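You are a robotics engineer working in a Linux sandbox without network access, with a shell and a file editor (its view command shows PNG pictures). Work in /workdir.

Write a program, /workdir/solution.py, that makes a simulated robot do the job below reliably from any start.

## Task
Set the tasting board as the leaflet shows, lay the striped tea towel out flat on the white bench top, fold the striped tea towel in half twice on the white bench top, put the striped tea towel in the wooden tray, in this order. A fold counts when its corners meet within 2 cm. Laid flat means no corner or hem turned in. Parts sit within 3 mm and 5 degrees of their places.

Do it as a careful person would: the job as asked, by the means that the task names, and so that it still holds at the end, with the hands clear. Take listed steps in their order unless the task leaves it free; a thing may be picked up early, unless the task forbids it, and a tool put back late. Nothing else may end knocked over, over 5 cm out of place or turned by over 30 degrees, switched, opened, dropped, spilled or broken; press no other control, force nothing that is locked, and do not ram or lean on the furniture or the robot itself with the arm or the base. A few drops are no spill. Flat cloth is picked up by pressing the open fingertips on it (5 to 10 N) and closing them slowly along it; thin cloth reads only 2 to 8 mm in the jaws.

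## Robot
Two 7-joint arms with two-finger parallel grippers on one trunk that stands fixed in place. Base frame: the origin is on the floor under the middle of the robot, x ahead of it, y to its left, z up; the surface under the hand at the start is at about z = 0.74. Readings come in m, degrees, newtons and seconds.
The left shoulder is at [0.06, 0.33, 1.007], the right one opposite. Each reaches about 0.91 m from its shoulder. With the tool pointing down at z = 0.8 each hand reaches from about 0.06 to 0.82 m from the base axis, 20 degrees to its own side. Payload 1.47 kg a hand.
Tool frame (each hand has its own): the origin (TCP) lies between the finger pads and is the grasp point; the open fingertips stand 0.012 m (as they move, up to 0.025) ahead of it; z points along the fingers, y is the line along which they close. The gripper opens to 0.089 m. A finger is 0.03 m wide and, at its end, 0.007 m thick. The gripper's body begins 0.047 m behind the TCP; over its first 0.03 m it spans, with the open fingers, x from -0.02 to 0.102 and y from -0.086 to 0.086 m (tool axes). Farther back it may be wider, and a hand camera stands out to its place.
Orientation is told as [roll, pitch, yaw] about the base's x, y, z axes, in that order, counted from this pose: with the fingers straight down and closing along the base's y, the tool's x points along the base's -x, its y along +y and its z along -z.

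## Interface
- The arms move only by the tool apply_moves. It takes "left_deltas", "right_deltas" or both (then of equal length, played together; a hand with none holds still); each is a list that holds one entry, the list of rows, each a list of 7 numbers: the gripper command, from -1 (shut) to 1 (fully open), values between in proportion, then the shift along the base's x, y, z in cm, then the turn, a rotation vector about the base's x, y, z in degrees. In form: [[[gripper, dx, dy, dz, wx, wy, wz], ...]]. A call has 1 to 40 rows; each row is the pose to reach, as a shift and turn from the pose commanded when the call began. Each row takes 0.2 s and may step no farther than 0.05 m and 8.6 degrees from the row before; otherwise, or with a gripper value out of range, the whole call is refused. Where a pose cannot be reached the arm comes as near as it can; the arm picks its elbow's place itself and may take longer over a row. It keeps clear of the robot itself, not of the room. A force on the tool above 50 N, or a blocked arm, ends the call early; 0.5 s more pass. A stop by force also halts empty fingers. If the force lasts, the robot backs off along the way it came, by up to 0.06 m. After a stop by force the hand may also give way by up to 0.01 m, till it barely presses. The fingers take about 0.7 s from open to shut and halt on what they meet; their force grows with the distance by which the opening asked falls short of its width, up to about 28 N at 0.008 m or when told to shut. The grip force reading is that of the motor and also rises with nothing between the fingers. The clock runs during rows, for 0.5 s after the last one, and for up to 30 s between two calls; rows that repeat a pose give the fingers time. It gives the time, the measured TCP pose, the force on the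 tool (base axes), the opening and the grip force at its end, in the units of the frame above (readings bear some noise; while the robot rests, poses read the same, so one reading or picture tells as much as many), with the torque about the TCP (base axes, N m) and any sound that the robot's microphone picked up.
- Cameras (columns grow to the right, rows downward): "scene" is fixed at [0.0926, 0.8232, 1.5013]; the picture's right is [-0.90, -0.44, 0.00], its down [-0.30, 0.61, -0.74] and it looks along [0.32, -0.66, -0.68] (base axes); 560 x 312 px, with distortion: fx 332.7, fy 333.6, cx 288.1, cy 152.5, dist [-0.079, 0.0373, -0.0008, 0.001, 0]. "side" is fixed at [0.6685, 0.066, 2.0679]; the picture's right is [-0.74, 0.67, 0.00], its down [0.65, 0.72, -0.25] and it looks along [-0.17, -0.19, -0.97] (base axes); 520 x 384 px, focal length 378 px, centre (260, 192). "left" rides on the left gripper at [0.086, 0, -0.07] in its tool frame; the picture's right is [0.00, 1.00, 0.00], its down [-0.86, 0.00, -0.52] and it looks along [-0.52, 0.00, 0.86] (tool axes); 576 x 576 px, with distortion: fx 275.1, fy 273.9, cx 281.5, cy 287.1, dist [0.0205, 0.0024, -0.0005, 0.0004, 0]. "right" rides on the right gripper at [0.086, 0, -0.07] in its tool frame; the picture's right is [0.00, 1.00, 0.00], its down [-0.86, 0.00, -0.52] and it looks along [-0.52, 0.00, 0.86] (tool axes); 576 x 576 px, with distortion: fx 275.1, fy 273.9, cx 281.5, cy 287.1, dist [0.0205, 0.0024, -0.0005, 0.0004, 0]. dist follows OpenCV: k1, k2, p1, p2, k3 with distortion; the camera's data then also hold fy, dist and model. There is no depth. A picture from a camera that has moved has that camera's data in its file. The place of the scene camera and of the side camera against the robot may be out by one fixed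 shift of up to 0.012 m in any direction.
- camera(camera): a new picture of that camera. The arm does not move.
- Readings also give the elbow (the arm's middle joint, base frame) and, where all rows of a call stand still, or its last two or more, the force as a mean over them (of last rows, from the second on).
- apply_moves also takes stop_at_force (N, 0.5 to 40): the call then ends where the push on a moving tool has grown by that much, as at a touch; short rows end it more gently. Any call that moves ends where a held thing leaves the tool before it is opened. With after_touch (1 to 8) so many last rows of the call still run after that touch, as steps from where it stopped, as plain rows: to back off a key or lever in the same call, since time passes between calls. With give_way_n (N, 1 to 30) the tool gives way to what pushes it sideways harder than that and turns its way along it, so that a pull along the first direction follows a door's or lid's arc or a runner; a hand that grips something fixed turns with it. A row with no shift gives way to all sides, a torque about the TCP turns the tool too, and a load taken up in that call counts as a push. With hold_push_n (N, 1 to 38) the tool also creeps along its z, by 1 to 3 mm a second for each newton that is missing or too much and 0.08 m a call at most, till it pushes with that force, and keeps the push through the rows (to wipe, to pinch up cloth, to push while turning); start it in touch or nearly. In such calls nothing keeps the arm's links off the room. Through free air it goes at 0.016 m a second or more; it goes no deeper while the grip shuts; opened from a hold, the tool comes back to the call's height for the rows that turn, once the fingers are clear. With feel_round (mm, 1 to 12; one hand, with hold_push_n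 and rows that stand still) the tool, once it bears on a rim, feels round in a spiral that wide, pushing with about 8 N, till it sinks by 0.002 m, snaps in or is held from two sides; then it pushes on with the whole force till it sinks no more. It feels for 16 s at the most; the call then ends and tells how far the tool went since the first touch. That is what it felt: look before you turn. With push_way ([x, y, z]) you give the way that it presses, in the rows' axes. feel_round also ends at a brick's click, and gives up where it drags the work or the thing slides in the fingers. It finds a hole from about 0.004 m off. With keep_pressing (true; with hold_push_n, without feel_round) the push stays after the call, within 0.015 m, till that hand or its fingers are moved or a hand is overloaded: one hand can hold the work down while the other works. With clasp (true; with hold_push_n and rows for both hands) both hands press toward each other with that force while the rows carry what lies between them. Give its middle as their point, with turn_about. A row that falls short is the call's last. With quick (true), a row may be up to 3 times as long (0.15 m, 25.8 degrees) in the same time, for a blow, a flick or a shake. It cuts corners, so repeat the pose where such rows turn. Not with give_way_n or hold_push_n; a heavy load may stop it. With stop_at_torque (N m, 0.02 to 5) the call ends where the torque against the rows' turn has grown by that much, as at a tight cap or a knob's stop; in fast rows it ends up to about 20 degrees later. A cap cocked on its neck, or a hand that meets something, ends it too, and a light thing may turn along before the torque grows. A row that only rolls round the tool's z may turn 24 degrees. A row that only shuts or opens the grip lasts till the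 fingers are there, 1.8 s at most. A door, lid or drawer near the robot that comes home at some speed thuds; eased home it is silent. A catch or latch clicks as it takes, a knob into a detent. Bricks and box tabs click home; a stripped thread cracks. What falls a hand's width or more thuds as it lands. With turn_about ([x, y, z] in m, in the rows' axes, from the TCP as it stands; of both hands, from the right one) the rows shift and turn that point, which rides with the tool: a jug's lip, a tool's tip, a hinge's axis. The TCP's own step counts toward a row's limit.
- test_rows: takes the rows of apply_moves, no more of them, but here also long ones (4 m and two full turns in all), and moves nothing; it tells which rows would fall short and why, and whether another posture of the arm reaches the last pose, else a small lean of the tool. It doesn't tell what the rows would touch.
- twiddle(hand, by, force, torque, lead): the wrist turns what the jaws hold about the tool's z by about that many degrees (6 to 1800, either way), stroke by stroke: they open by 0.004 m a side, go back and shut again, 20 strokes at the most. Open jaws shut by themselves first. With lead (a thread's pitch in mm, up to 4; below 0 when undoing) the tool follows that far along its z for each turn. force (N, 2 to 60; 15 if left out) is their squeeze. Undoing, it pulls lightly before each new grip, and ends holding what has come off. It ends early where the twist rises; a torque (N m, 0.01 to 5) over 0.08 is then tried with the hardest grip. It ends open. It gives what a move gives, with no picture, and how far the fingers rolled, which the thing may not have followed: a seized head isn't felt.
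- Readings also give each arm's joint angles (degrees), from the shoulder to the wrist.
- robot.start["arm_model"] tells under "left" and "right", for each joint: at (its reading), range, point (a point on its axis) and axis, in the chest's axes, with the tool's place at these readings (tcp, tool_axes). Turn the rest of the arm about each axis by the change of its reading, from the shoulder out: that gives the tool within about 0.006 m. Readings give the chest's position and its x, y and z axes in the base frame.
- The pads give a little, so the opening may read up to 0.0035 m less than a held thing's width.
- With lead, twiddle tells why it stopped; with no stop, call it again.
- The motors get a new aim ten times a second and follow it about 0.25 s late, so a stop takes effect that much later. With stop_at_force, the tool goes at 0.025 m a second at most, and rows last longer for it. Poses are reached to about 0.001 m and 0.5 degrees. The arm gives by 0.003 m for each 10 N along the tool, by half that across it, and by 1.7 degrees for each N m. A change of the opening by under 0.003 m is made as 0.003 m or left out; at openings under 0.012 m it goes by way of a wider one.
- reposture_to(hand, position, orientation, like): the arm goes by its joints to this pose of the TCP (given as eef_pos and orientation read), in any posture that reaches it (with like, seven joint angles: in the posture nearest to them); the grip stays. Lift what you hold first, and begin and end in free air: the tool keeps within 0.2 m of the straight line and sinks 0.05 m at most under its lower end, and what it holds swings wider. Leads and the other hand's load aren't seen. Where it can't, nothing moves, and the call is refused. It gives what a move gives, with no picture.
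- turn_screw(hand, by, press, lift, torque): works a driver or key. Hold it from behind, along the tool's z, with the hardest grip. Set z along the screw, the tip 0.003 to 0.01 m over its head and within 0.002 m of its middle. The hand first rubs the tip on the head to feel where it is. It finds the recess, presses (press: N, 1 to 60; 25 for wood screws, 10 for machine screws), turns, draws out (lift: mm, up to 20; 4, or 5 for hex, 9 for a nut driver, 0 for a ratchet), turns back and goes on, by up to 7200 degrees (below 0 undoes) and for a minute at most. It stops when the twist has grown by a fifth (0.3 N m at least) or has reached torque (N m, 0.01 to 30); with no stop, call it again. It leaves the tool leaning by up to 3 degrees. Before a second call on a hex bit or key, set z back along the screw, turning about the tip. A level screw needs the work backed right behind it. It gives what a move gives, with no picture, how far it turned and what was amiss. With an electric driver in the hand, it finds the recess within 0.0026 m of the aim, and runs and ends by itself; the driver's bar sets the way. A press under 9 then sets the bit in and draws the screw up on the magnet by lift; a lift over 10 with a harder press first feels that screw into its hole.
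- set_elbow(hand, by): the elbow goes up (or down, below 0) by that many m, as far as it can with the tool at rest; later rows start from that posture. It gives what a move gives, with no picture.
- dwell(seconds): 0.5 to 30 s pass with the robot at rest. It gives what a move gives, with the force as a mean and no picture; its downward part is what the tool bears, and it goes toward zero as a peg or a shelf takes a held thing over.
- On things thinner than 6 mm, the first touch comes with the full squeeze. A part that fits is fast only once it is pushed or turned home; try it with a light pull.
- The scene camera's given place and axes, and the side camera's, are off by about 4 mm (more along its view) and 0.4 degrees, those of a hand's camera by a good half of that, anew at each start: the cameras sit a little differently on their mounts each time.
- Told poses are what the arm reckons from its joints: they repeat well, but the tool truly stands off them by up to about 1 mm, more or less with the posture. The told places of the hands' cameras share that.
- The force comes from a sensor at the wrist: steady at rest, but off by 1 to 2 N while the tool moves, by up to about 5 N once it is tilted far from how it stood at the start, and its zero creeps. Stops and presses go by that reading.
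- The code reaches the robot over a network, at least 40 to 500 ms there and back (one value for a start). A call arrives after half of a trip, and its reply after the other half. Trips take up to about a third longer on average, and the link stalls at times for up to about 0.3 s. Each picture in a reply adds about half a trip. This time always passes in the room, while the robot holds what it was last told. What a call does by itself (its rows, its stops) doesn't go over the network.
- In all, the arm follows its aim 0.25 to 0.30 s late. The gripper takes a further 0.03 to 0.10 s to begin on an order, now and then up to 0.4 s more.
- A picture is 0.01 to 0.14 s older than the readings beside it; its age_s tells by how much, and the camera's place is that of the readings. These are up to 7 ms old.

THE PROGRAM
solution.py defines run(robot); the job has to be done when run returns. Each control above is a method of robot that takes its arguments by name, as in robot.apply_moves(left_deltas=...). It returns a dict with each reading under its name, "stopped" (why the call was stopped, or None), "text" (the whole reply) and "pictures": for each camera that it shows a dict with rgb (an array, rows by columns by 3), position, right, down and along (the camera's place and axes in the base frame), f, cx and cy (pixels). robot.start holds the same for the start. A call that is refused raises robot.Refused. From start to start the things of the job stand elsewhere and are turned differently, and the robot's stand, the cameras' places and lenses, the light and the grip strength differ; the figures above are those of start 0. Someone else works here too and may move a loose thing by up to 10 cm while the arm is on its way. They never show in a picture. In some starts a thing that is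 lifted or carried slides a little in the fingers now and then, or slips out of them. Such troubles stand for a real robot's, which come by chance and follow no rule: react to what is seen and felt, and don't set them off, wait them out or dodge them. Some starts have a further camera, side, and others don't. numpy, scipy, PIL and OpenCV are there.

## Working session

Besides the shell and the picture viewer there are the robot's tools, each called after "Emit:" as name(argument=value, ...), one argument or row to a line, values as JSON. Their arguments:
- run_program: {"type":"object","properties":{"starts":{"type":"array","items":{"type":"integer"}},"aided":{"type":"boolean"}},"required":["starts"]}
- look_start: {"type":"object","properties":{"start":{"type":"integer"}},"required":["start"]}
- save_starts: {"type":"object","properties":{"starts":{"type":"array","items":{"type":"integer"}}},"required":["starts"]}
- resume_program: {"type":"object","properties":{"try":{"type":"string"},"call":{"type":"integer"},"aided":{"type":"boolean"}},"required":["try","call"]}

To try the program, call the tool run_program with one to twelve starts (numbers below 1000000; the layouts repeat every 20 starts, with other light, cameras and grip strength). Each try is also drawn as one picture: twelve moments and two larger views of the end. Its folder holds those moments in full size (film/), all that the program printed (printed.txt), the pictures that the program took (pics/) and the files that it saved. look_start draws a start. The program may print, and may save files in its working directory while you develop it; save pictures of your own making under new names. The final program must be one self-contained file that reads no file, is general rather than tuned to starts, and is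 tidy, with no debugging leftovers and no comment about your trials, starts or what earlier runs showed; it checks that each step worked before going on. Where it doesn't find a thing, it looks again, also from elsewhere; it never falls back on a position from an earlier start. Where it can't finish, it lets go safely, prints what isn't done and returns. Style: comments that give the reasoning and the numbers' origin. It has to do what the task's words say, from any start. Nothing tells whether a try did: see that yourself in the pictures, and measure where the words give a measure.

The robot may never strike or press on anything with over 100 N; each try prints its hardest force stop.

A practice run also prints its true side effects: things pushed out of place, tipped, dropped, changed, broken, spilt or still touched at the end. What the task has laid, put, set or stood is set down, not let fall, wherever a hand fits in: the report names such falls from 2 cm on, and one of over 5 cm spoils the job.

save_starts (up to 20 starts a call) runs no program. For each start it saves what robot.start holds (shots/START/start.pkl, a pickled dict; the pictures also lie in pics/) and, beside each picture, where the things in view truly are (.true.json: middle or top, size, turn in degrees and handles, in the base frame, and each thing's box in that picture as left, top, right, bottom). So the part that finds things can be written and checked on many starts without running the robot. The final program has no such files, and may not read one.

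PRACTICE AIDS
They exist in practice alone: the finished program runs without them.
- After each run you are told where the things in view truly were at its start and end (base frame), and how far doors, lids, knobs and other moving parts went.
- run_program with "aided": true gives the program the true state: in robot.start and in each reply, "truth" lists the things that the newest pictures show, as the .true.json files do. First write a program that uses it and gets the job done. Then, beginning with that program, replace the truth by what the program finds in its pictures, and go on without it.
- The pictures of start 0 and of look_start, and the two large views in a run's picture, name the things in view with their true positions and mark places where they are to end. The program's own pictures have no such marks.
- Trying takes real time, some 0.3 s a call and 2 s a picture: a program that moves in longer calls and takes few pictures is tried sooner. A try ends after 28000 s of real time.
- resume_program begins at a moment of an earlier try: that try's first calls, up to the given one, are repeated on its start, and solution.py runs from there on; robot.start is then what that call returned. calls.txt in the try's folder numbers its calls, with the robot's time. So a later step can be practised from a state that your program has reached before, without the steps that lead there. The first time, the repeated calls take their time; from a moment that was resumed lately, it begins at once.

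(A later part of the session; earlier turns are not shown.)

View /workdir/v/a.jpg

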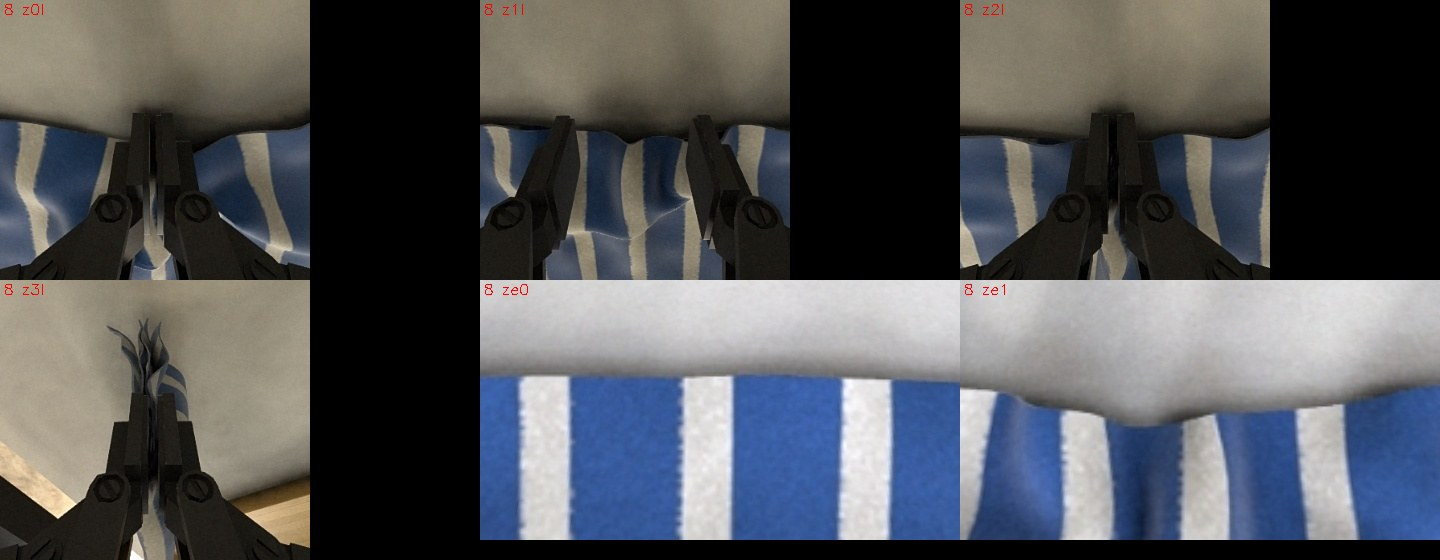

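```bash
cd /workdir && wc -l src/*.py dev/*.py && cat src/80_fold.py
```

```text
   263 src/10_motion.py
   131 src/20_camera.py
   216 src/30_room.py
   106 src/35_bench.py
   331 src/40_board.py
    94 src/50_towel_see.py
   167 src/60_cloth.py
   273 src/70_towel.py
    97 src/80_fold.py
     1 dev/_bench.py
     1 dev/_p.py
     8 dev/b1.py
     9 dev/b2.py
    87 dev/base0.py
    38 dev/dbg.py
    55 dev/draw.py
    11 dev/f1.py
    17 dev/f2.py
    23 dev/fa.py
    37 dev/kin.py
    11 dev/lay.py
    19 dev/ld.py
    73 dev/mock.py
    19 dev/mont.py
    14 dev/ov.py
    13 dev/pin.py
    13 dev/r1.py
    22 dev/r2.py
    38 dev/r3.py
    50 dev/r4.py
    20 dev/r5.py
    46 dev/r6.py
    28 dev/r7.py
    46 dev/r8.py
    64 dev/r9.py
    15 dev/t2.py
    18 dev/t3.py
    13 dev/t4.py
    41 dev/t5.py
    10 dev/t6.py
    21 dev/t_edge.py
    16 dev/t_m.py
    26 dev/t_room.py
    12 dev/t_sw.py
    11 dev/t_tips.py
    20 dev/t_tray.py
    22 dev/t_turn.py
    16 dev/vw.py
    12 dev/x1.py
     7 dev/x2.py
   115 dev/x3.py
   129 dev/x4.py
    44 dev/x5.py
    42 dev/x6.py
    27 dev/x7.py
    35 dev/x8.py
    68 dev/x_common.py
   114 dev/xc.py
    16 dev/zc.py
     5 dev/zl.py
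  3296 total


# ---------------------------------------------------------------------------- folding the towel

class TowelFolder:
    def __init__(self, spreader):
        self.spreader, self.bench = spreader, spreader.bench
        self.arms, self.hands = spreader.arms, spreader.hands

    def measure_flat(self, middle):
        """The flat towel's corners, from three sides; that also tells the right camera's mount."""
        self.arms.mount["right"] = np.zeros(6)
        views = []
        for yaw, z in ((90, 1.13), (180, 1.08), (270, 1.13)):
            view = self.spreader.see("right", middle, z, yaw)
            corners = view.rectangle().corners
            views.append((view.plan.pic, np.array(sorted(corners, key=lambda c: heading(c - middle)))))
            log('view',view.whole,view.rectangle().size)
        self.arms.mount["right"], corners = fit_mount(views, BENCH_Z + 0.002)
        log('mount',self.arms.mount['right']); dcorners(self,corners)
        return corners

    def plan_line(self, line, gap):
        way = direction(line.heading)
        spots = dict(zip(HANDS, (line.middle + line.span / 2 * way, line.middle - line.span / 2 * way)))
        poses = self.hands.plan({h: self.hands.pinch_choices(h, xy, [line.heading + line.flips[h]], gap)
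                                 for h, xy in spots.items()})
        if not poses:
            raise Failed("the towel's middle is out of reach")
        return poses

    def lay_folded(self, holding, end, way, length, drag, floor=BENCH_Z):
        """Lays down what hangs by its fold, drawing it this way till the hands are at the end."""
        low = TOUCH_Z + floor - BENCH_Z + PAR['low']
        track = ((length + drag + 0.03, length), (length + drag - 0.03, length - 0.045), (0.035, 0.03), (0.0, 0.0))
        stations = [holding(end - back * way, low + up) for back, up in track]
        self.hands.follow(stations[:1], step=0.025, rest=4); dhang(self)
        self.hands.follow(stations[1:], step=0.02); dhang(self)
        self.hands.release(list(stations[0]), PAR['open'])

    def fold_first(self, corners):
        """Pinches both long edges at their middles and lifts: the halves fall together."""
        near_right, far_right, far_left, near_left = corners
        left, right = (near_left + far_left) / 2, (near_right + far_right) / 2
        line = Line((left + right) / 2, heading(left - right), dist(left, right) - 2 * FROM_ACROSS, dict.fromkeys(HANDS, 0.0))
        self.hands.pinch(self.plan_line(line, PAR['gap1']))
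        self.hands.follow([line.holding(0.82), line.holding(0.985)], step=0.025, rest=1)
        line = line.but(heading=150.0)
        way = direction(line.heading + 90.0)
        self.lay_folded(lambda xy, z: line.but(middle=xy).holding(z), self.spreader.origin + (0.18, 0.21) + 0.085 * way, way, 0.197, 0.0)

    def fold_second(self, shape):
        along = shape.axes[0] * np.sign(shape.axes[0, 0])
        middle = shape.xy + PAR['off2'] * left_of(along)
        line = Line(middle, heading(along), shape.size[0] - 2 * FROM_ACROSS, {"left": 180.0, "right": 0.0})
        poses = self.plan_line(line, PAR['gap2'])
        self.hands.approach(poses)
        self.arms.move({"left": poses["left"].but(z=0.81)})
        self.hands.gather({"right": poses["right"]}, PAR['push2']); dhang(self)
        self.hands.follow([{"right": poses["right"].but(z=TOUCH_Z + PAR['up'], gap=0.0)}], step=0.01, rest=1); dhang(self); snap(self.arms,'ridge',('left',))
        left = poses["left"].but(gap=PAR['gapl'])
        self.arms.move({"left": left.but(z=left.z + 0.008)}, step=0.015, rest=1)
        if PAR['lmode']=='press':
            self.hands.gather({"left": left}, PAR['push2'])
        else:
            self.arms.play({"left": [left.but(gap=left.gap * s, z=left.z + 0.003, xy=left.xy + (0.0002 * (k % 2), 0)) for k, s in enumerate((1, 0.85, 0.7, 0.55, 0.4, 0.25, 0, 0, 0))]})
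            log('shut',self.arms.gap('left'))
        dhang(self); snap(self.arms,'held',HANDS)
        self.hands.follow([line.holding(0.82), line.holding(0.935)], step=0.02, rest=1)
        way = direction(-30)
        self.lay_folded(lambda xy, z: line.but(middle=xy, heading=60.0).holding(z), self.spreader.origin + (0.19, 0.2) + 0.065 * way, way, 0.147, 0.0)
        return way

    def carry(self, shape, way):
        """Takes the folded towel by its spine, which lies this way, and draws it into the tray."""
        out = shape.axes[0] * np.sign(shape.axes[0] @ way)
        spine = shape.xy + shape.size[0] / 2 * out
        gap, inside = PAR['gap3'], PAR['inside']
        yaw = heading(out) - 90.0
        pose = self.hands.plan({"right": self.hands.pinch_choices("right", spine + (gap / 2 - inside) * out, [yaw], gap)})["right"]
        # The outer fingertip is on the bench, the inner one on four layers.
        pose = pose.but(lean=pose.lean - PAR['roll'] * out)
        self.hands.approach({"right": pose.but(z=pose.z + 0.002)}); snap(self.arms,'over')
        p = self.arms.pose["right"]
        shares = (1, 1, 1, 1, 1, 0.88, 0.76, 0.64, 0.52, 0.4, 0.25, 0, 0, 0)
        self.arms.play({"right": [p.but(gap=gap * s, xy=p.xy - (1 - s) * gap / 2 * out + (0.0002 * (k % 2) * (k > 3), 0)) for k, s in enumerate(shares)]}, hold_push_n=PAR['push3'])
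        log('pinched',self.arms.gap('right')); snap(self.arms,'spine'); dhang(self)
        pose = self.arms.pose["right"].but(lean=(0, 0))
        tray = self.bench.tray
        across = tray.axes[0] * -np.sign(tray.axes[0, 1])
        yaw = pose.yaw + wrap(heading(across) - heading(out))
        end = tray.xy + 0.04 * across
        at = lambda back, z, lean=0: {"right": Pose(end - back * across, z, yaw, -lean * across, 0.0)}
        z = TOUCH_Z + PAR['high']
        self.hands.follow([{"right": pose.but(xy=pose.xy + 0.01 * out, z=z)}, at(0.19, z)], step=0.02); dhang(self); snap(self.arms,'carry')
        self.hands.follow([at(0.06, z, PAR['lean']/2), at(0.0, TOUCH_Z + 0.018, PAR['lean'])], step=0.02); dhang(self)
        self.hands.release(["right"], 0.03)
```

```bash
cd /workdir && cat src/60_cloth.py && cat dev/r9.py && cat dev/_p.py
```

```text
# ---------------------------------------------------------------------------- holding cloth

TOUCH_Z = 0.7665      # the TCP's height with nearly shut fingertips on a layer of cloth
HANG_Z = 1.18         # the towel's length hangs free from here
HOLDING = 0.0013      # empty jaws read less, a doubled layer 0.002 or more
PINCH_GAP = 0.048     # a narrower strip is too stiff to buckle up between the fingers
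OTHER = {"left": "right", "right": "left"}
PARKED = {"left": Pose((0.33, 0.55), 1.02, 200), "right": Pose((0.36, -0.6), 1.02, 160)}
PARKED_JOINTS = [-40, -15, 0, 125, 0, 72, 0]   # the elbow straight above the line of the arm


class Slipped(Failed):
    """The cloth is not in every hand that should have it."""


class Line:
    """Two hands on a line, with their fingers closing across it.

    The heading points from the right hand to the left; flips: each hand's yaw against it.
    """

    def __init__(self, middle, heading, span, flips):
        self.middle, self.heading, self.span, self.flips = np.array(middle), heading, span, flips

    @classmethod
    def through(cls, poses, flips):
        left, right = poses["left"].xy, poses["right"].xy
        return cls((left + right) / 2, wrap(heading(left - right) - 90.0) + 90.0, dist(left, right), flips)

    def but(self, **changes):
        return Line(**{**vars(self), **changes})

    def holding(self, z):
        """Shut hands, leaned as little as reach and the room between them call for."""
        way = direction(self.heading)
        for splay in range(0, 31, 5):
            poses = {}
            for hand, side in zip(HANDS, (1, -1)):
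                xy = self.middle + side * self.span / 2 * way
                lean = splay * unit(0.7 * unit(xy - SHOULDER[hand]) - side * way)
                yaw = within_turn(hand, xy, self.heading + self.flips[hand])
                poses[hand] = in_reach(hand, Pose(xy, z, yaw, lean, 0.0))
            if room_between(*poses.values()) > 0.012:
                break
        return poses


def within_turn(hand, xy, yaw):
    """The nearest yaw that keeps the last joint (175 degrees each way) off its stops."""
    return np.clip(yaw, mid_yaw(hand, xy) - 162, mid_yaw(hand, xy) + 162)


class ClothHands:
    """Pinching, lifting and laying cloth."""

    def __init__(self, bench):
        self.bench, self.arms = bench, bench.arms

    @property
    def holders(self):
        return [h for h in HANDS if self.arms.pose[h].gap == 0.0 and self.arms.gap(h) >= HOLDING]

    def pinch_choices(self, hand, spot, yaws, gap=PINCH_GAP):
        """The poses that can pinch a spot, each with its cost; the best yaws come first.

        The hand may pitch, but not roll: that would lift one finger off the cloth.
        """
        choices = []
        for rank, yaw in enumerate(yaws):
            for pitch in (0, 7, -7, 14, -14, 21, -21, 28, -28):
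                pose = Pose(spot, TOUCH_Z + 0.0002 * abs(pitch), wind(hand, spot, yaw), pitch * direction(yaw), gap)
                if (pose.yaw == within_turn(hand, spot, pose.yaw) and spot[0] > self.bench.edge + 0.012
                        and NEAREST < stretch(hand, pose) < FARTHEST + 0.012
                        and self.bench.clearance(hand_points(pose)) > 0.003):
                    choices.append((abs(pitch) + 4 * rank, pose))
        return sorted(choices, key=lambda c: c[0])

    def plan(self, choices):
        """The cheapest poses that leave room between the hands; None if there are none."""
        both = [choices.get(h, [(0.0, self.arms.pose[h])])[:30] for h in HANDS]
        for _, left, right in sorted(((a + b, l, r) for a, l in both[0] for b, r in both[1]),
                                     key=lambda plan: plan[0]):
            if room_between(left, right) > 0.015:
                return {h: p for h, p in zip(HANDS, (left, right)) if h in choices}
        return None

    def approach(self, poses):
        """Each hand turns to its yaw while it is still well apart from the other one."""
        goals = {**self.arms.pose, **poses}
        for hand in sorted(poses, reverse=True):
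            away = 0.06 * unit(goals[hand].xy - goals[OTHER[hand]].xy)
            self.bench.travel({hand: poses[hand].but(xy=poses[hand].xy + away, z=0.9)})
        if not self.arms.move({h: [p.but(z=0.85), p.but(z=p.z + 0.012)] for h, p in poses.items()},
                              step=0.025, rest=1):
            raise Failed("a hand did not get to the cloth")

    def pinch(self, poses):
        self.approach(poses)
        self.gather(poses)

    def gather(self, poses, push=7):
        """Presses the open fingertips on the cloth and shuts them slowly along it."""
        for _ in range(3):
            # The fingers are only told a row at a time if the rows differ in place, too.
            shares = (1, 1, 1, 1, 0.85, 0.7, 0.55, 0.4, 0.25, 0, 0, 0)
            self.arms.play({h: [self.arms.pose[h].but(gap=poses[h].gap * share,
                                                      xy=self.arms.pose[h].xy + (0.0002 * (k % 2) * (k > 3), 0))
                                for k, share in enumerate(shares)] for h in poses}, hold_push_n=push)
            log('pinched',*[self.arms.gap(h) for h in poses])
            poses = {h: p.but(gap=p.gap + 0.008) for h, p in poses.items() if h not in self.holders}
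            if not poses:
                return
            self.arms.move({h: p.but(z=p.z + 0.012, gap=0.0) for h, p in poses.items()})
            self.arms.grip({h: p.gap for h, p in poses.items()})
        raise Slipped("the cloth could not be pinched")

    def follow(self, stations, step=0.03, rest=0, **options):
        """Takes the holding hands through these poses; raises Slipped if one is empty then."""
        self.arms.move({h: [s[h] for s in stations] for h in stations[0]}, step, 7.0, rest, **options)
        if any(h not in self.holders for h in stations[0]):
            log('SLIPPED',*[self.arms.gap(h) for h in stations[0]])
            raise Slipped("the cloth slipped from the fingers")

    def clear(self, poses):
        """These poses, each raised till the hand could open there without touching anything."""
        poses = dict(poses)
        for hand in poses:
            while self.bench.clearance(hand_points(poses[hand].but(gap=0.045))) < 0.006:
                poses[hand] = poses[hand].but(z=poses[hand].z + 0.005)
        return poses

    def raised(self, hands, by):
        return {h: in_reach(h, self.arms.pose[h].but(z=self.arms.pose[h].z + by)) for h in hands}

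    def release(self, hands, gap=0.045):
        self.arms.grip({h: gap for h in hands})
        self.arms.move(self.raised(hands, 0.04), step=0.02)

    def sliding_pose(self, hand, spots, shift):
        """Fingertips on the first of these spots from which they can go on freely; or None."""
        for xy in spots:
            ends = [in_reach(hand, Pose(at, TOUCH_Z, mid_yaw(hand, xy), gap=0.03)) for at in (xy, xy + shift)]
            pose = max(ends, key=lambda p: np.linalg.norm(p.lean))
            lowest = hand_points(pose)[:, 2].min()
            pose = pose.but(xy=xy - 0.02 * pose.axes[:2, 2], z=pose.z + BENCH_Z - lowest - 0.004)
            if all(self.bench.clearance(hand_points(pose) + (*(t * shift), 0.0)) > 0.008 for t in (0, 0.5, 1)):
                return pose
        return None

    def slide(self, poses, shift):
        """Presses the fingertips on flat cloth and draws it along the bench."""
        self.approach(poses)
        self.arms.play({h: [self.arms.pose[h].but(xy=self.arms.pose[h].xy + t * shift)
                            for t in (0, 0, 0, *np.linspace(0, 1, 10), 1)] for h in poses}, hold_push_n=4)
        self.arms.move(self.raised(poses, 0.04), step=0.02)

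    def park(self, hand):
        """Takes an empty hand out of the other one's way and view."""
        pose = self.arms.pose[hand]
        if dist(pose.xy, PARKED[hand].xy) > 0.01:
            away = 0.07 * unit(pose.xy - self.arms.pose[OTHER[hand]].xy)
            self.bench.travel({hand: pose.but(xy=pose.xy + away, z=max(pose.z, 0.92))})
            self.bench.travel({hand: PARKED[hand]})
        if self.arms.elbow_is_out(hand):
            self.arms.repose(hand, PARKED_JOINTS)
def tipped(line,tip,up,way,roll):
    out={}
    for h,p in line.but(middle=tip).holding(TOUCH_Z+up).items():
        p=p.but(lean=p.lean-roll*way); p=p.but(xy=p.xy+0.025*np.sin(np.radians(roll))*way)
        out[h]=p.but(z=p.z+BENCH_Z+0.002+up-hand_points(p.but(gap=0.004))[:,2].min())
    return out
def edge_at(A,hand,spot,out,name):
    pic=A.picture(hand); s=np.arange(-0.04,0.025,0.00025); u=np.arange(-0.06,0.06,0.00025)
    P=spot+s[:,None,None]*out+u[None,:,None]*left_of(out)
    uv=project(pic,np.dstack([P,np.full(P.shape[:2],BENCH_Z+0.002)])).astype(np.float32)
    c=cv2.remap(balanced(pic),uv[...,0],uv[...,1],cv2.INTER_LINEAR)
    cv2.imwrite(f'z{name}.jpg',np.clip(c[::-1,:,::-1]*220,0,255).astype(np.uint8))
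    blue=c[...,2]>1.45*c[...,0]; ok=(blue[:60].mean(0)>0.9)&(abs(u)<0.032)
    e=s[len(s)-1-np.argmax(blue[::-1],0)][ok]; log('edge',hand[0],np.percentile(e,(10,50,90))); return np.median(e)
def fold1(F,off):
    C=np.array(tw(F.spreader)['own_corners'])[:,:2]; m=C.mean(0); corners=np.array(sorted(C,key=lambda c:heading(c-m)))
    near_right, far_right, far_left, near_left = corners
    left, right = (near_left + far_left) / 2, (near_right + far_right) / 2
    line = Line((left + right) / 2-off*left_of(unit(left-right)), heading(left - right), dist(left, right) - 2 * FROM_ACROSS, dict.fromkeys(HANDS, 0.0))
    F.hands.pinch(F.plan_line(line, PAR['gap1'])); snap(F.arms,'0',('left',))
    F.hands.follow([line.holding(0.82), line.holding(0.985)], step=0.025, rest=1); log('hang1'); dhang(F)
    line = line.but(heading=150.0); way = direction(line.heading + 90.0)
    F.lay_folded(lambda xy, z: line.but(middle=xy).holding(z), F.spreader.origin + (0.18, 0.21) + 0.085 * way, way, 0.197+off, 0.0)
def grip2(F,shape):
    A,H=F.arms,F.hands; P=PAR
    along=shape.axes[0]*np.sign(shape.axes[0,0]); hem=shape.xy+shape.size[0]/2*along; spine=shape.xy-shape.size[0]/2*along
    H.park('right'); yaw=wind('left',hem,heading(along)+180)
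    over=Pose(hem-0.075*along,0.86,yaw,gap=P['gap2'])
    F.bench.travel({'left':over},rest=2)
    hem=hem+edge_at(A,'left',hem,along,'e0')*along
    p=Pose(hem+(0.015-P['ov1'])*along,TOUCH_Z,yaw,gap=P['gap1u'])
    A.move({'left':[p.but(z=0.82),p.but(z=p.z+0.008)]},step=0.025,rest=1); H.gather({'left':p}); dhang(F)
    p=A.pose['left']; q=p.but(xy=p.xy-P['d']*along)
    A.move({'left':[p.but(z=p.z+P['up']),q.but(z=p.z+P['up']),q.but(z=p.z+0.006)]},step=0.01); log('back'); dhang(F); snap(A,'0',('left',))
    A.grip({'left':0.03}); q=A.pose['left']
    A.move({'left':[q.but(xy=q.xy+0.012*along,z=q.z+0.01),q.but(xy=q.xy+0.012*along,z=0.83),over]},step=0.025,rest=2); log('let go'); dhang(F)
    hem=hem+edge_at(A,'left',hem,along,'e1')*along
    a,b=hem+(0.015-P['ov'])*along,spine-(0.015-P['ovr'])*along
    line=Line((a+b)/2,heading(along),dist(a,b),{"left":180.0,"right":0.0})
    poses=F.plan_line(line,P['gap2']); log('leans',poses['left'].lean,poses['right'].lean); A.move({'left':poses['left'].but(z=0.86)}); H.approach(poses); snap(A,'1',('left',))
    H.gather(poses); dhang(F.spreader); snap(A,'2',('left',))
    H.follow([line.holding(0.82),line.holding(0.915)],step=0.02,rest=1); log('up'); dhang(F.spreader); snap(A,'3',('left',))
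    return line
def lay2(F,line,end,way,roll,brush,L=0.122,low=0.006,drag=0.01):
    H=F.hands; x0=drag+L-0.03
    H.follow([tipped(line,end-(x0+brush)*way,L+0.015,way,0)],step=0.025,rest=3); log('hang'); dhang(F.spreader)
    H.follow([tipped(line,end-x0*way,L-0.03,way,0)],step=0.015); log('brushed'); dhang(F.spreader)
    H.follow([tipped(line,end-b*way,u,way,r) for b,u,r in ((drag+0.025,0.03,0.8*roll),(drag,low,roll),(0,low,roll))],step=0.02,rest=1); log('lay',roll,drag); dhang(F.spreader)
def run(robot):
    S=Spy(robot); A=Arms(S); B=Bench(A); load_bench(B,BENCH_DATA); save_bench(B); A.mount['right']=np.array([-0.001,0.0004,-0.0002,-0.0018,-0.0004,0.0004])
    PAR.update(low=0.007,open=0.035,gap1=0.05,gap2=0.05,ov=0.006,ovr=0.012); PAR.update(EXP)
    try:
        W=TowelSpreader(B); log('TOWEL call',S.n,'origin',W.origin,'mid',W.middle)
        F=TowelFolder(W); H=W.hands
        if PAR.get('off1') is not None: fold1(F,PAR['off1'])
        v=W.look(); report(W,v,'f1'); log(PAR)
        line=grip2(F,v.rectangle()).but(heading=90.0); way=direction(0); end=W.origin+(0.3,0.19)
        lay2(F,line,end,way,30,0.1)
        A.grip({h:0.02 for h in HANDS}); log('open')
        A.move({h:[A.pose[h].but(xy=A.pose[h].xy+0.03*way,z=A.pose[h].z+0.02),A.pose[h].but(xy=A.pose[h].xy+0.03*way,z=A.pose[h].z+0.08)] for h in HANDS},step=0.015)
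        A.move({h:A.pose[h].but(lean=(0,0),z=0.9) for h in HANDS})
        v=W.look(); report(W,v,'f2')
    except Exception as e:
        import traceback; log(traceback.format_exc())
EXP=dict(ov1=0.006,gap1u=0.048,d=0.02,up=0.012)
```

```bash
cd /workdir && cat src/70_towel.py && cat src/50_towel_see.py
```

```text
# ---------------------------------------------------------------------------- laying the towel out

# A pinch raises a pleat. At a corner it is made this far in from the edge that it runs along
# and from the other one, so that both fingertips bear fully on the cloth.
FROM_ALONG, FROM_ACROSS = 0.028, 0.019

# The hand's yaw against the hands' line at which the cloth is not twisted, when they hold a
# diagonal and when they hold a short hem; at_corner: it has pinched a corner that lay open.
Grip = namedtuple("Grip", "flip hem_flip at_corner")


class TowelSpreader:
    def __init__(self, bench):
        self.bench, self.arms, self.hands = bench, bench.arms, ClothHands(bench)
        # The towel has room only with its length along x, in the lane between tray and board.
        # Places on the bench count from the lane's near right corner.
        self.origin = np.array([bench.edge + 0.018, bench.tray.corners[:, 1].max()])
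        width = bench.board.corners[:, 1].min() - self.origin[1]
        self.middle = min(width / 2, 0.185)
        self.lane = self.origin + (TOWEL_LENGTH / 2, self.middle)
        self.grips = {}   # of the hands that hold, in the order of taking hold

    def see(self, hand, middle, z=1.14, yaw=180):
        if self.arms.elbow_is_out(hand):
            self.hands.park(hand)
        pic = self.bench.look_at(hand, middle - 0.03 * direction(yaw), z, yaw)
        return TowelView(Plan(pic, BENCH_Z + 0.002, middle, 0.4))

    def look(self):
        """The whole towel from above, wherever it is."""
        self.bench.rise(HANDS)
        self.hands.park("left")
        middle, z, view = self.lane, 1.14, None
        for aside in ((-0.1, 0.25), (0.0, -0.3), (-0.15, 0.0), (0.0, 0.0)):
            seen = self.see("right", middle, z)
            view = seen if seen.found else view
            if seen.found and seen.whole:
                break
            middle, z = seen.centre if seen.found else self.lane + aside, 1.17
        if view is None:
            raise Failed("the towel was not found")
        dlook(self,view)
        return view

    def spread_out(self):
        """Lays the towel flat, and gives the view that shows it so."""
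        for _ in range(PAR.get('rounds',12)):
            view = self.look()
            faults = self.faults(view)
            log('faults',faults)
            if faults is not None and faults.max() < PAR.get('flat',0.009):
                return view
            if self.arms.reply['clock']>PAR['tmax']: break
            try:
                if not any(self.lay_from(*hem) for hem in self.short_hems(view, faults is not None)):
                    self.unfurl(view)
            except Failed as e:
                log('EXC',e)
            self.put_down()
        raise Failed("the towel does not lie flat")

    def faults(self, view):
        """How far the near corners, the far ones and the hems are drawn in; None if it isn't spread."""
        shape = view.rectangle()
        if view.area < 0.8 * TOWEL_LENGTH * TOWEL_WIDTH or abs(shape.axes[1, 0]) < 0.85:
            return None
        short = np.maximum((TOWEL_WIDTH, TOWEL_LENGTH) - shape.size, 0.0)
        corners = shape.corners
        hems = view.gap_to(np.linspace(corners, np.roll(corners, 1, 0), 9)[1:-1].reshape(-1, 2))
        corners = view.gap_to(corners[np.argsort(corners[:, 0])])
        return np.array([corners[:2].max(), corners[2:].max(), hems.max(), *short])

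    def short_hems(self, view, spread):
        """The hems that can be taken: left corner, right corner and the way the towel runs from them."""
        hems = []
        if spread:
            shape = view.rectangle()
            side = shape.axes[1] * np.sign(shape.axes[1, 0])
            corners = sorted(sorted(shape.corners, key=lambda c: c[0])[:2], key=lambda c: -c[1])
            for k, hem in enumerate((-left_of(side), left_of(side))):
                # A corner that is turned in is taken where the cloth now ends.
                tip = view.outline[np.argmin((view.outline - corners[k]) @ (side + hem))]
                corners[k] = corners[k] if dist(tip, corners[k]) < 0.006 else tip
            hems.append((*corners, side))
        tips = [t for t in view.tips() if t.is_open]
        return hems + [(a.xy, b.xy, unit(a.side + b.side)) for a in tips for b in tips
                       if a.xy[1] > b.xy[1] and a.ends_hem_at(b.xy, 0.27) and b.ends_hem_at(a.xy, 0.27)]

    def lay_from(self, left, right, side):
        """Takes a hem by its corners and lays the towel out. False if they are out of reach."""
        way = left_of(side) * np.sign(left_of(side) @ (left - right))
        spots = {"left": left - FROM_ACROSS * way, "right": right + FROM_ACROSS * way}
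        poses = self.hands.plan({h: self.hands.pinch_choices(h, xy + FROM_ALONG * side, [heading(way), heading(-way)])
                                 for h, xy in spots.items()})
        if poses:
            log('HEM'); dwhich(self,left,right)
            self.hands.pinch(poses)
            flips = {h: 180.0 * (abs(wrap(p.yaw - heading(way))) > 90) for h, p in poses.items()}
            self.lay_out(self.lift(Line.through(poses, flips)))
        return bool(poses)

    def unfurl(self, view):
        """Goes hand over hand from corner to corner, and lays the towel down from a short hem.

        What hangs lowest from any spot is a corner, and from a corner it is the opposite one.
        Held by that diagonal and laid down, the towel shows its other two corners.
        """
        self.take_first(view)
        for count in range(4):
            if not self.trail(*self.grips):
                return
            line = self.draw_taut({h: g.flip for h, g in self.grips.items()})
            if line.span > 0.385:
                break
            older, newer = self.grips
            worse = newer if count == 0 and self.grips[older].at_corner else older
            self.hands.follow([line.but(middle=self.lane, span=min(line.span, 0.2)).holding(HANG_Z + 0.03)], 0.04)
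            self.let_go(worse)
        else:
            return
        if self.lay_diagonal(line):
            flips = {h: g.hem_flip if PAR['turn'] else g.flip for h, g in self.grips.items()}
            line = self.draw_taut(flips)
            if line.span < 0.29:
                self.lay_out(line) if PAR['first']=='out' and self.grips['left'].at_corner else self.lay_away(line)

    def let_go(self, hand):
        self.hands.release([hand])
        del self.grips[hand]

    def take(self, hand, tip, toward, depth=0.022):
        """Pinches a tip, with the pleat pointing toward where the other hand is to hold.

        Of the two triangles that hang from a diagonal, the one beside a pleat curls up. The
        left one is wanted, so at a corner the left hand pleats along the long edge and the
        right hand along the hem. False if the hand cannot get at the tip.
        """
        spot, turns = tip.xy + depth * tip.inward, (0, 20, -20, 40, -40)
        if tip.is_open:
            toward, across = (tip.side, tip.hem) if hand == "left" else (tip.hem, tip.side)
            spot, turns = tip.xy + FROM_ALONG * across + FROM_ACROSS * toward, (0, 10, -10)
        sense = 1 if hand == "right" else -1
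        along = heading(sense * toward)
        hem = heading(sense * tip.hem) if tip.is_open else along
        first = along if abs(wrap(along - hem - 45)) < 90 else along + 180
        yaws = [first + flip + turn for flip in (0, 180) for turn in turns]
        poses = self.hands.plan({hand: self.hands.pinch_choices(hand, spot, yaws)})
        if poses:
            log('take',hand[0],round(100*tip.match),'yaw',round(poses[hand].yaw)); dwhich(self,tip.xy)
            self.hands.pinch(poses)
            flip = 180.0 * (abs(wrap(poses[hand].yaw - along)) > 90)
            # With its camera toward the chest, the hand would have no room at the bench's edge.
            hem_flip = max(wrap(along + flip - hem - 45) + 45, -30.0)
            self.grips[hand] = Grip(flip, hem_flip, tip.is_open)
        return bool(poses)

    def take_first(self, view):
        """Takes the likeliest corner, with the left hand if it reaches: that one is to keep it."""
        self.grips = {}
        tips = sorted(view.tips(), key=lambda t: -t.match - t.is_open - 1.5 * dist(t.xy, view.centre))
        for tip in tips + [Tip(view.centre, direction(0), 0.0)]:
            for hand in HANDS:
                if self.hands.pinch_choices(hand, tip.xy + 0.02 * tip.inward, range(0, 360, 30)):
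                    self.hands.park(OTHER[hand])
                    # Of a heap, the fingers should get no more than the outermost fold.
                    if self.take(hand, tip, tip.inward, depth=0.012):
                        return
        raise Failed("the hands cannot get at the towel")

    def trail(self, hand):
        """Hangs the towel from this hand and draws it out; True once the other hand has its end."""
        # The longest free stretch of the bench runs from behind the tray to before the board.
        start, end = self.origin + {"left": [(0.28, 0.12), (0.03, 0.48)], "right": [(0.11, 0.29), (0.42, -0.04)]}[hand]
        pose, other = self.arms.pose[hand], OTHER[hand]
        stations = [{hand: in_reach(hand, pose.but(z=max(pose.z, 0.95)))}]
        for t, z in ((0.0, 1.27), (0.12, 1.21), (0.85, 0.9), (1.0, 0.83)):
            xy = start + t * (end - start)
            stations.append({hand: in_reach(hand, Pose(xy, z, within_turn(hand, xy, 125.0 + self.grips[hand].flip), gap=0.0))})
        self.hands.park(other)
        self.hands.follow(stations[:2], step=0.04, rest=4)
        self.hands.follow(stations[2:], step=0.04)
        view = self.see(other, start + 0.2 * (end - start))
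        log('trail',hand[0]); dlook(self,view)
        tips = [t for t in view.tips() if dist(t.xy, end) > 0.14] if view.found else []
        tips.sort(key=lambda t: -dist(t.xy, end) - 0.05 * t.match)
        return any(self.take(other, tip, end - tip.xy) for tip in tips[:3])

    def lift(self, line):
        """Lifts the towel with both hands till it hangs free over the lane. Gives their line."""
        held = line.but(middle=self.origin + (0.1, self.middle), heading=90.0, span=max(line.span, 0.18))
        halfway = line.but(middle=(line.middle + held.middle) / 2, heading=(line.heading + 90.0) / 2)
        self.hands.follow([self.hands.raised(HANDS, 0.04)], step=0.02)
        self.hands.follow([halfway.holding(1.03), held.holding(HANG_Z)], step=0.035, rest=2)
        return held

    def draw_taut(self, flips):
        """Lifts the towel and parts the hands till they feel it pull. Gives their line."""
        line = Line.through(self.arms.pose, flips)
        line = self.lift(line.but(span=line.span - 0.01))
        self.hands.follow([line.but(span=0.49).holding(HANG_Z)], step=0.003, stop_at_force=2.5)
        log('span',Line.through(self.arms.pose,flips).span,*[h[0]+str(int(flips[h]))+'uc'[int(g.at_corner)] for h,g in self.grips.items()])
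        return line.but(span=Line.through(self.arms.pose, flips).span - 0.003)

    def lay(self, line, y, track):
        """Lays the hanging towel down. track: the hands' x in the lane and height over the bench."""
        stations = [self.hands.clear(line.but(middle=self.origin + (x, y)).holding(TOUCH_Z + up)) for x, up in track]
        self.hands.follow(stations[:1], step=0.03, rest=4)
        self.hands.follow(stations[1:])

    def lay_diagonal(self, line):
        """Lays down the two triangles, 0.235 deep, that hang from a diagonal.

        True once the right hand has the tip of the left one; else both hands have let go.
        """
        # The right hand stops above the tray, so that the left tip stays clear of the board.
        self.lay(line, 0.16, [(0.33, 0.26), (0.25, 0.2), (0.06, 0.035)])
        self.let_go("right")
        view = self.see("right", self.origin + (0.2, 0.17))
        dlook(self,view)
        held = self.arms.pose["left"].xy
        for tip in view.tips() if view.found else []:
            tip.is_open = tip.match > 0.6 and tip.ends_hem_at(held, 0.22)
            if tip.is_open and self.take("right", tip, tip.hem):
                return True
        self.arms.move(self.hands.clear({"left": in_reach("left", self.arms.pose["left"].but(z=TOUCH_Z + 0.01))}))
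        self.let_go("left")
        return False

    def lay_away(self, line):
        """Draws the free hem up over the bench's edge, which smooths it; it stays within reach."""
        start = max(-0.045, 0.19 - self.origin[0])
        self.lay(line, self.middle - 0.015, [(start, 0.415), (start, 0.345), (0.108, 0.255), (0.338, 0.035), (0.378, 0.008)])
        self.hands.release(HANDS, 0.03)

    def lay_out(self, line):
        """Lays the towel down from a short hem, the free hem first and at the far end.

        Let go on the bench, the held hem would stay pleated. So it is let go beyond the
        bench's edge, where it falls straight, and the towel is then drawn back on.
        """
        self.lay(line, self.middle, [(0.43, 0.385), (0.32, 0.325), (0.03, 0.04), (-0.035, 0.02)])
        self.hands.release(HANDS)
        self.draw_on(self.look())

    def draw_on(self, view):
        """Draws the towel by its far hem till all of it lies on the bench."""
        shape = view.rectangle()
        far = sorted(sorted(shape.corners, key=lambda c: -c[0])[:2], key=lambda c: -c[1])
        shift = np.array([self.origin[0] + TOWEL_LENGTH + 0.002 - np.mean(far, 0)[0], 0.0])
        insets = np.arange(0.045, 0.2, 0.015)
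        poses = {h: self.hands.sliding_pose(h, corner + np.outer(insets, unit(shape.xy - corner)), shift)
                 for h, corner in zip(HANDS, far)}
        if not all(poses.values()) or room_between(*poses.values()) < 0.015:
            poses = {"right": self.hands.sliding_pose("right", np.mean(far, 0) - np.outer(insets - 0.02, (1, 0)), shift)}
        log('slide',shift[0],len(poses))
        if all(poses.values()):
            self.hands.slide(poses, shift)

    def put_down(self):
        """Lowers what the hands still hold over the lane and lets go."""
        holders = self.hands.holders
        if len(holders) == 2:
            self.arms.grip({holders.pop(): 0.045})
        for hand in holders:
            self.bench.rise([OTHER[hand]])
            self.hands.park(OTHER[hand])
            pose = self.arms.pose[hand]
            xy = np.clip(pose.xy, self.lane - (0.1, 0.05), self.lane + (0.1, 0.05))
            self.arms.move({hand: [in_reach(hand, Pose(xy, z, within_turn(hand, xy, pose.yaw), gap=0.0))
                                   for z in (max(pose.z, 0.87), 0.79)]}, step=0.03)
            self.hands.release([hand])


# ---------------------------------------------------------------------------- seeing the towel

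# The towel, measured lying flat: the stripes run along its length; each edge band is blue.
TOWEL_LENGTH, TOWEL_WIDTH = 0.395, 0.294
STRIPE_PERIOD, WHITE_STRIPE, EDGE_BANDS = 0.038, 0.0125, (0.026, 0.016)


class Tip:
    """A point that sticks out of the towel's outline.

    match is near 1 where the stripes round it are those of a corner lying open; side and
    hem are then the ways in which the long edge and the short one run from it.
    """

    def __init__(self, xy, inward, match, side=None, hem=None):
        self.xy, self.inward, self.match, self.side, self.hem = xy, inward, match, side, hem
        self.is_open = match > 0.75

    def ends_hem_at(self, xy, least):
        """Whether this corner's short hem runs to that place, and is at least so long."""
        return least < dist(self.xy, xy) < 0.31 and self.hem @ unit(xy - self.xy) > 0.9


class TowelView:
    """The towel's blue stripes and outline in a plan of the bench."""

    def __init__(self, plan):
        self.plan = plan
        colour = plan.colour
        # Lit folds still have twice as much blue as red; the bluest shadows have 1.3 times.
        blue = (colour[..., 2] > 1.6 * colour[..., 0]) & (colour[..., 2] > 0.25) & plan.seen
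        blue = plan.opened(blue, 0.003)
        blobs = plan.outlines(plan.closed(blue, 0.031))   # bridges the white stripes
        self.found = bool(blobs) and area_of(blobs[0]) > 0.002
        if self.found:
            self.outline = blobs[0]
            self.mask = plan.filled(self.outline)
            self.blue = blue & self.mask
            self.area = area_of(self.outline)
            self.centre = plan.xy[self.mask].mean(0)
            self.whole = plan.shows_all(self.outline)

    def rectangle(self):
        """The rectangle that most of the outline lies on; its yaw is that of its shorter side."""
        def block(p):
            return Block(p[:2], BENCH_Z, p[2:4], np.degrees(p[4]))

        first = Block.round_outline(self.outline, BENCH_Z)
        fit = least_squares(lambda p: block(p).beside(self.outline) / 0.0015,
                            [*first.xy, *(first.size - 0.002), np.radians(first.yaw)],
                            x_scale=0.002, loss="cauchy")
        return block(fit.x)

    def gap_to(self, places):
        """How far each place is from the outline."""
        return np.linalg.norm(self.outline - np.asarray(places)[:, None], axis=2).min(1)

    def tips(self):
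        """The outline's convex points, each tried against the pattern of a corner."""
        line, reach = self.outline, int(0.024 / self.plan.cell)
        chord = (np.roll(line, reach, 0) + np.roll(line, -reach, 0)) / 2
        jut = np.linalg.norm(chord - line, axis=1) * self.plan.sample(self.mask, chord)
        tips = []
        for i in np.argsort(-jut):
            if jut[i] < 0.0075:
                break
            if all(dist(line[i], t.xy) > 0.022 for t in tips):
                tips.append(self._as_corner(line[i], unit(chord[i] - line[i])))
        return tips

    def _as_corner(self, xy, inward):
        # A patch of 45 by 62 mm from the corner on takes in the edge band, the first white
        # stripe and part of the next blue one; a 10 mm margin round it has to be bare bench.
        u, v = (a.ravel() for a in np.meshgrid(np.arange(-0.0085, 0.045, 0.003),
                                               np.arange(-0.0085, 0.062, 0.003)))
        shifts = np.stack(np.meshgrid(*[np.arange(-0.004, 0.0041, 0.002)] * 2), -1).reshape(-1, 2)
        best = Tip(xy, inward, 0.0)
        for band in EDGE_BANDS:
            inside = (u > 0) & (v > 0)
            stripe = inside & ((v < band) | ((v - band) % STRIPE_PERIOD > WHITE_STRIPE))
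            parts = (stripe, inside & ~stripe, (u < 0) & (v > 0), v < 0)
            for side in (1, -1):
                for turn in np.arange(-28.0, 29.0, 4.0):
                    along = direction(heading(inward) - 45 * side + turn)
                    across = side * left_of(along)
                    patch = np.outer(u, along) + np.outer(v, across)
                    right = self.plan.sample(self.blue, xy + shifts[:, None] + patch) == stripe
                    score = np.prod([right[:, part].mean(1) for part in parts], axis=0)
                    k = np.argmax(score)
                    if score[k] > best.match:
                        best = Tip(xy + shifts[k], unit(along + across), score[k], along, across)
        return best if best.match > 0.5 else Tip(xy, inward, best.match)
```

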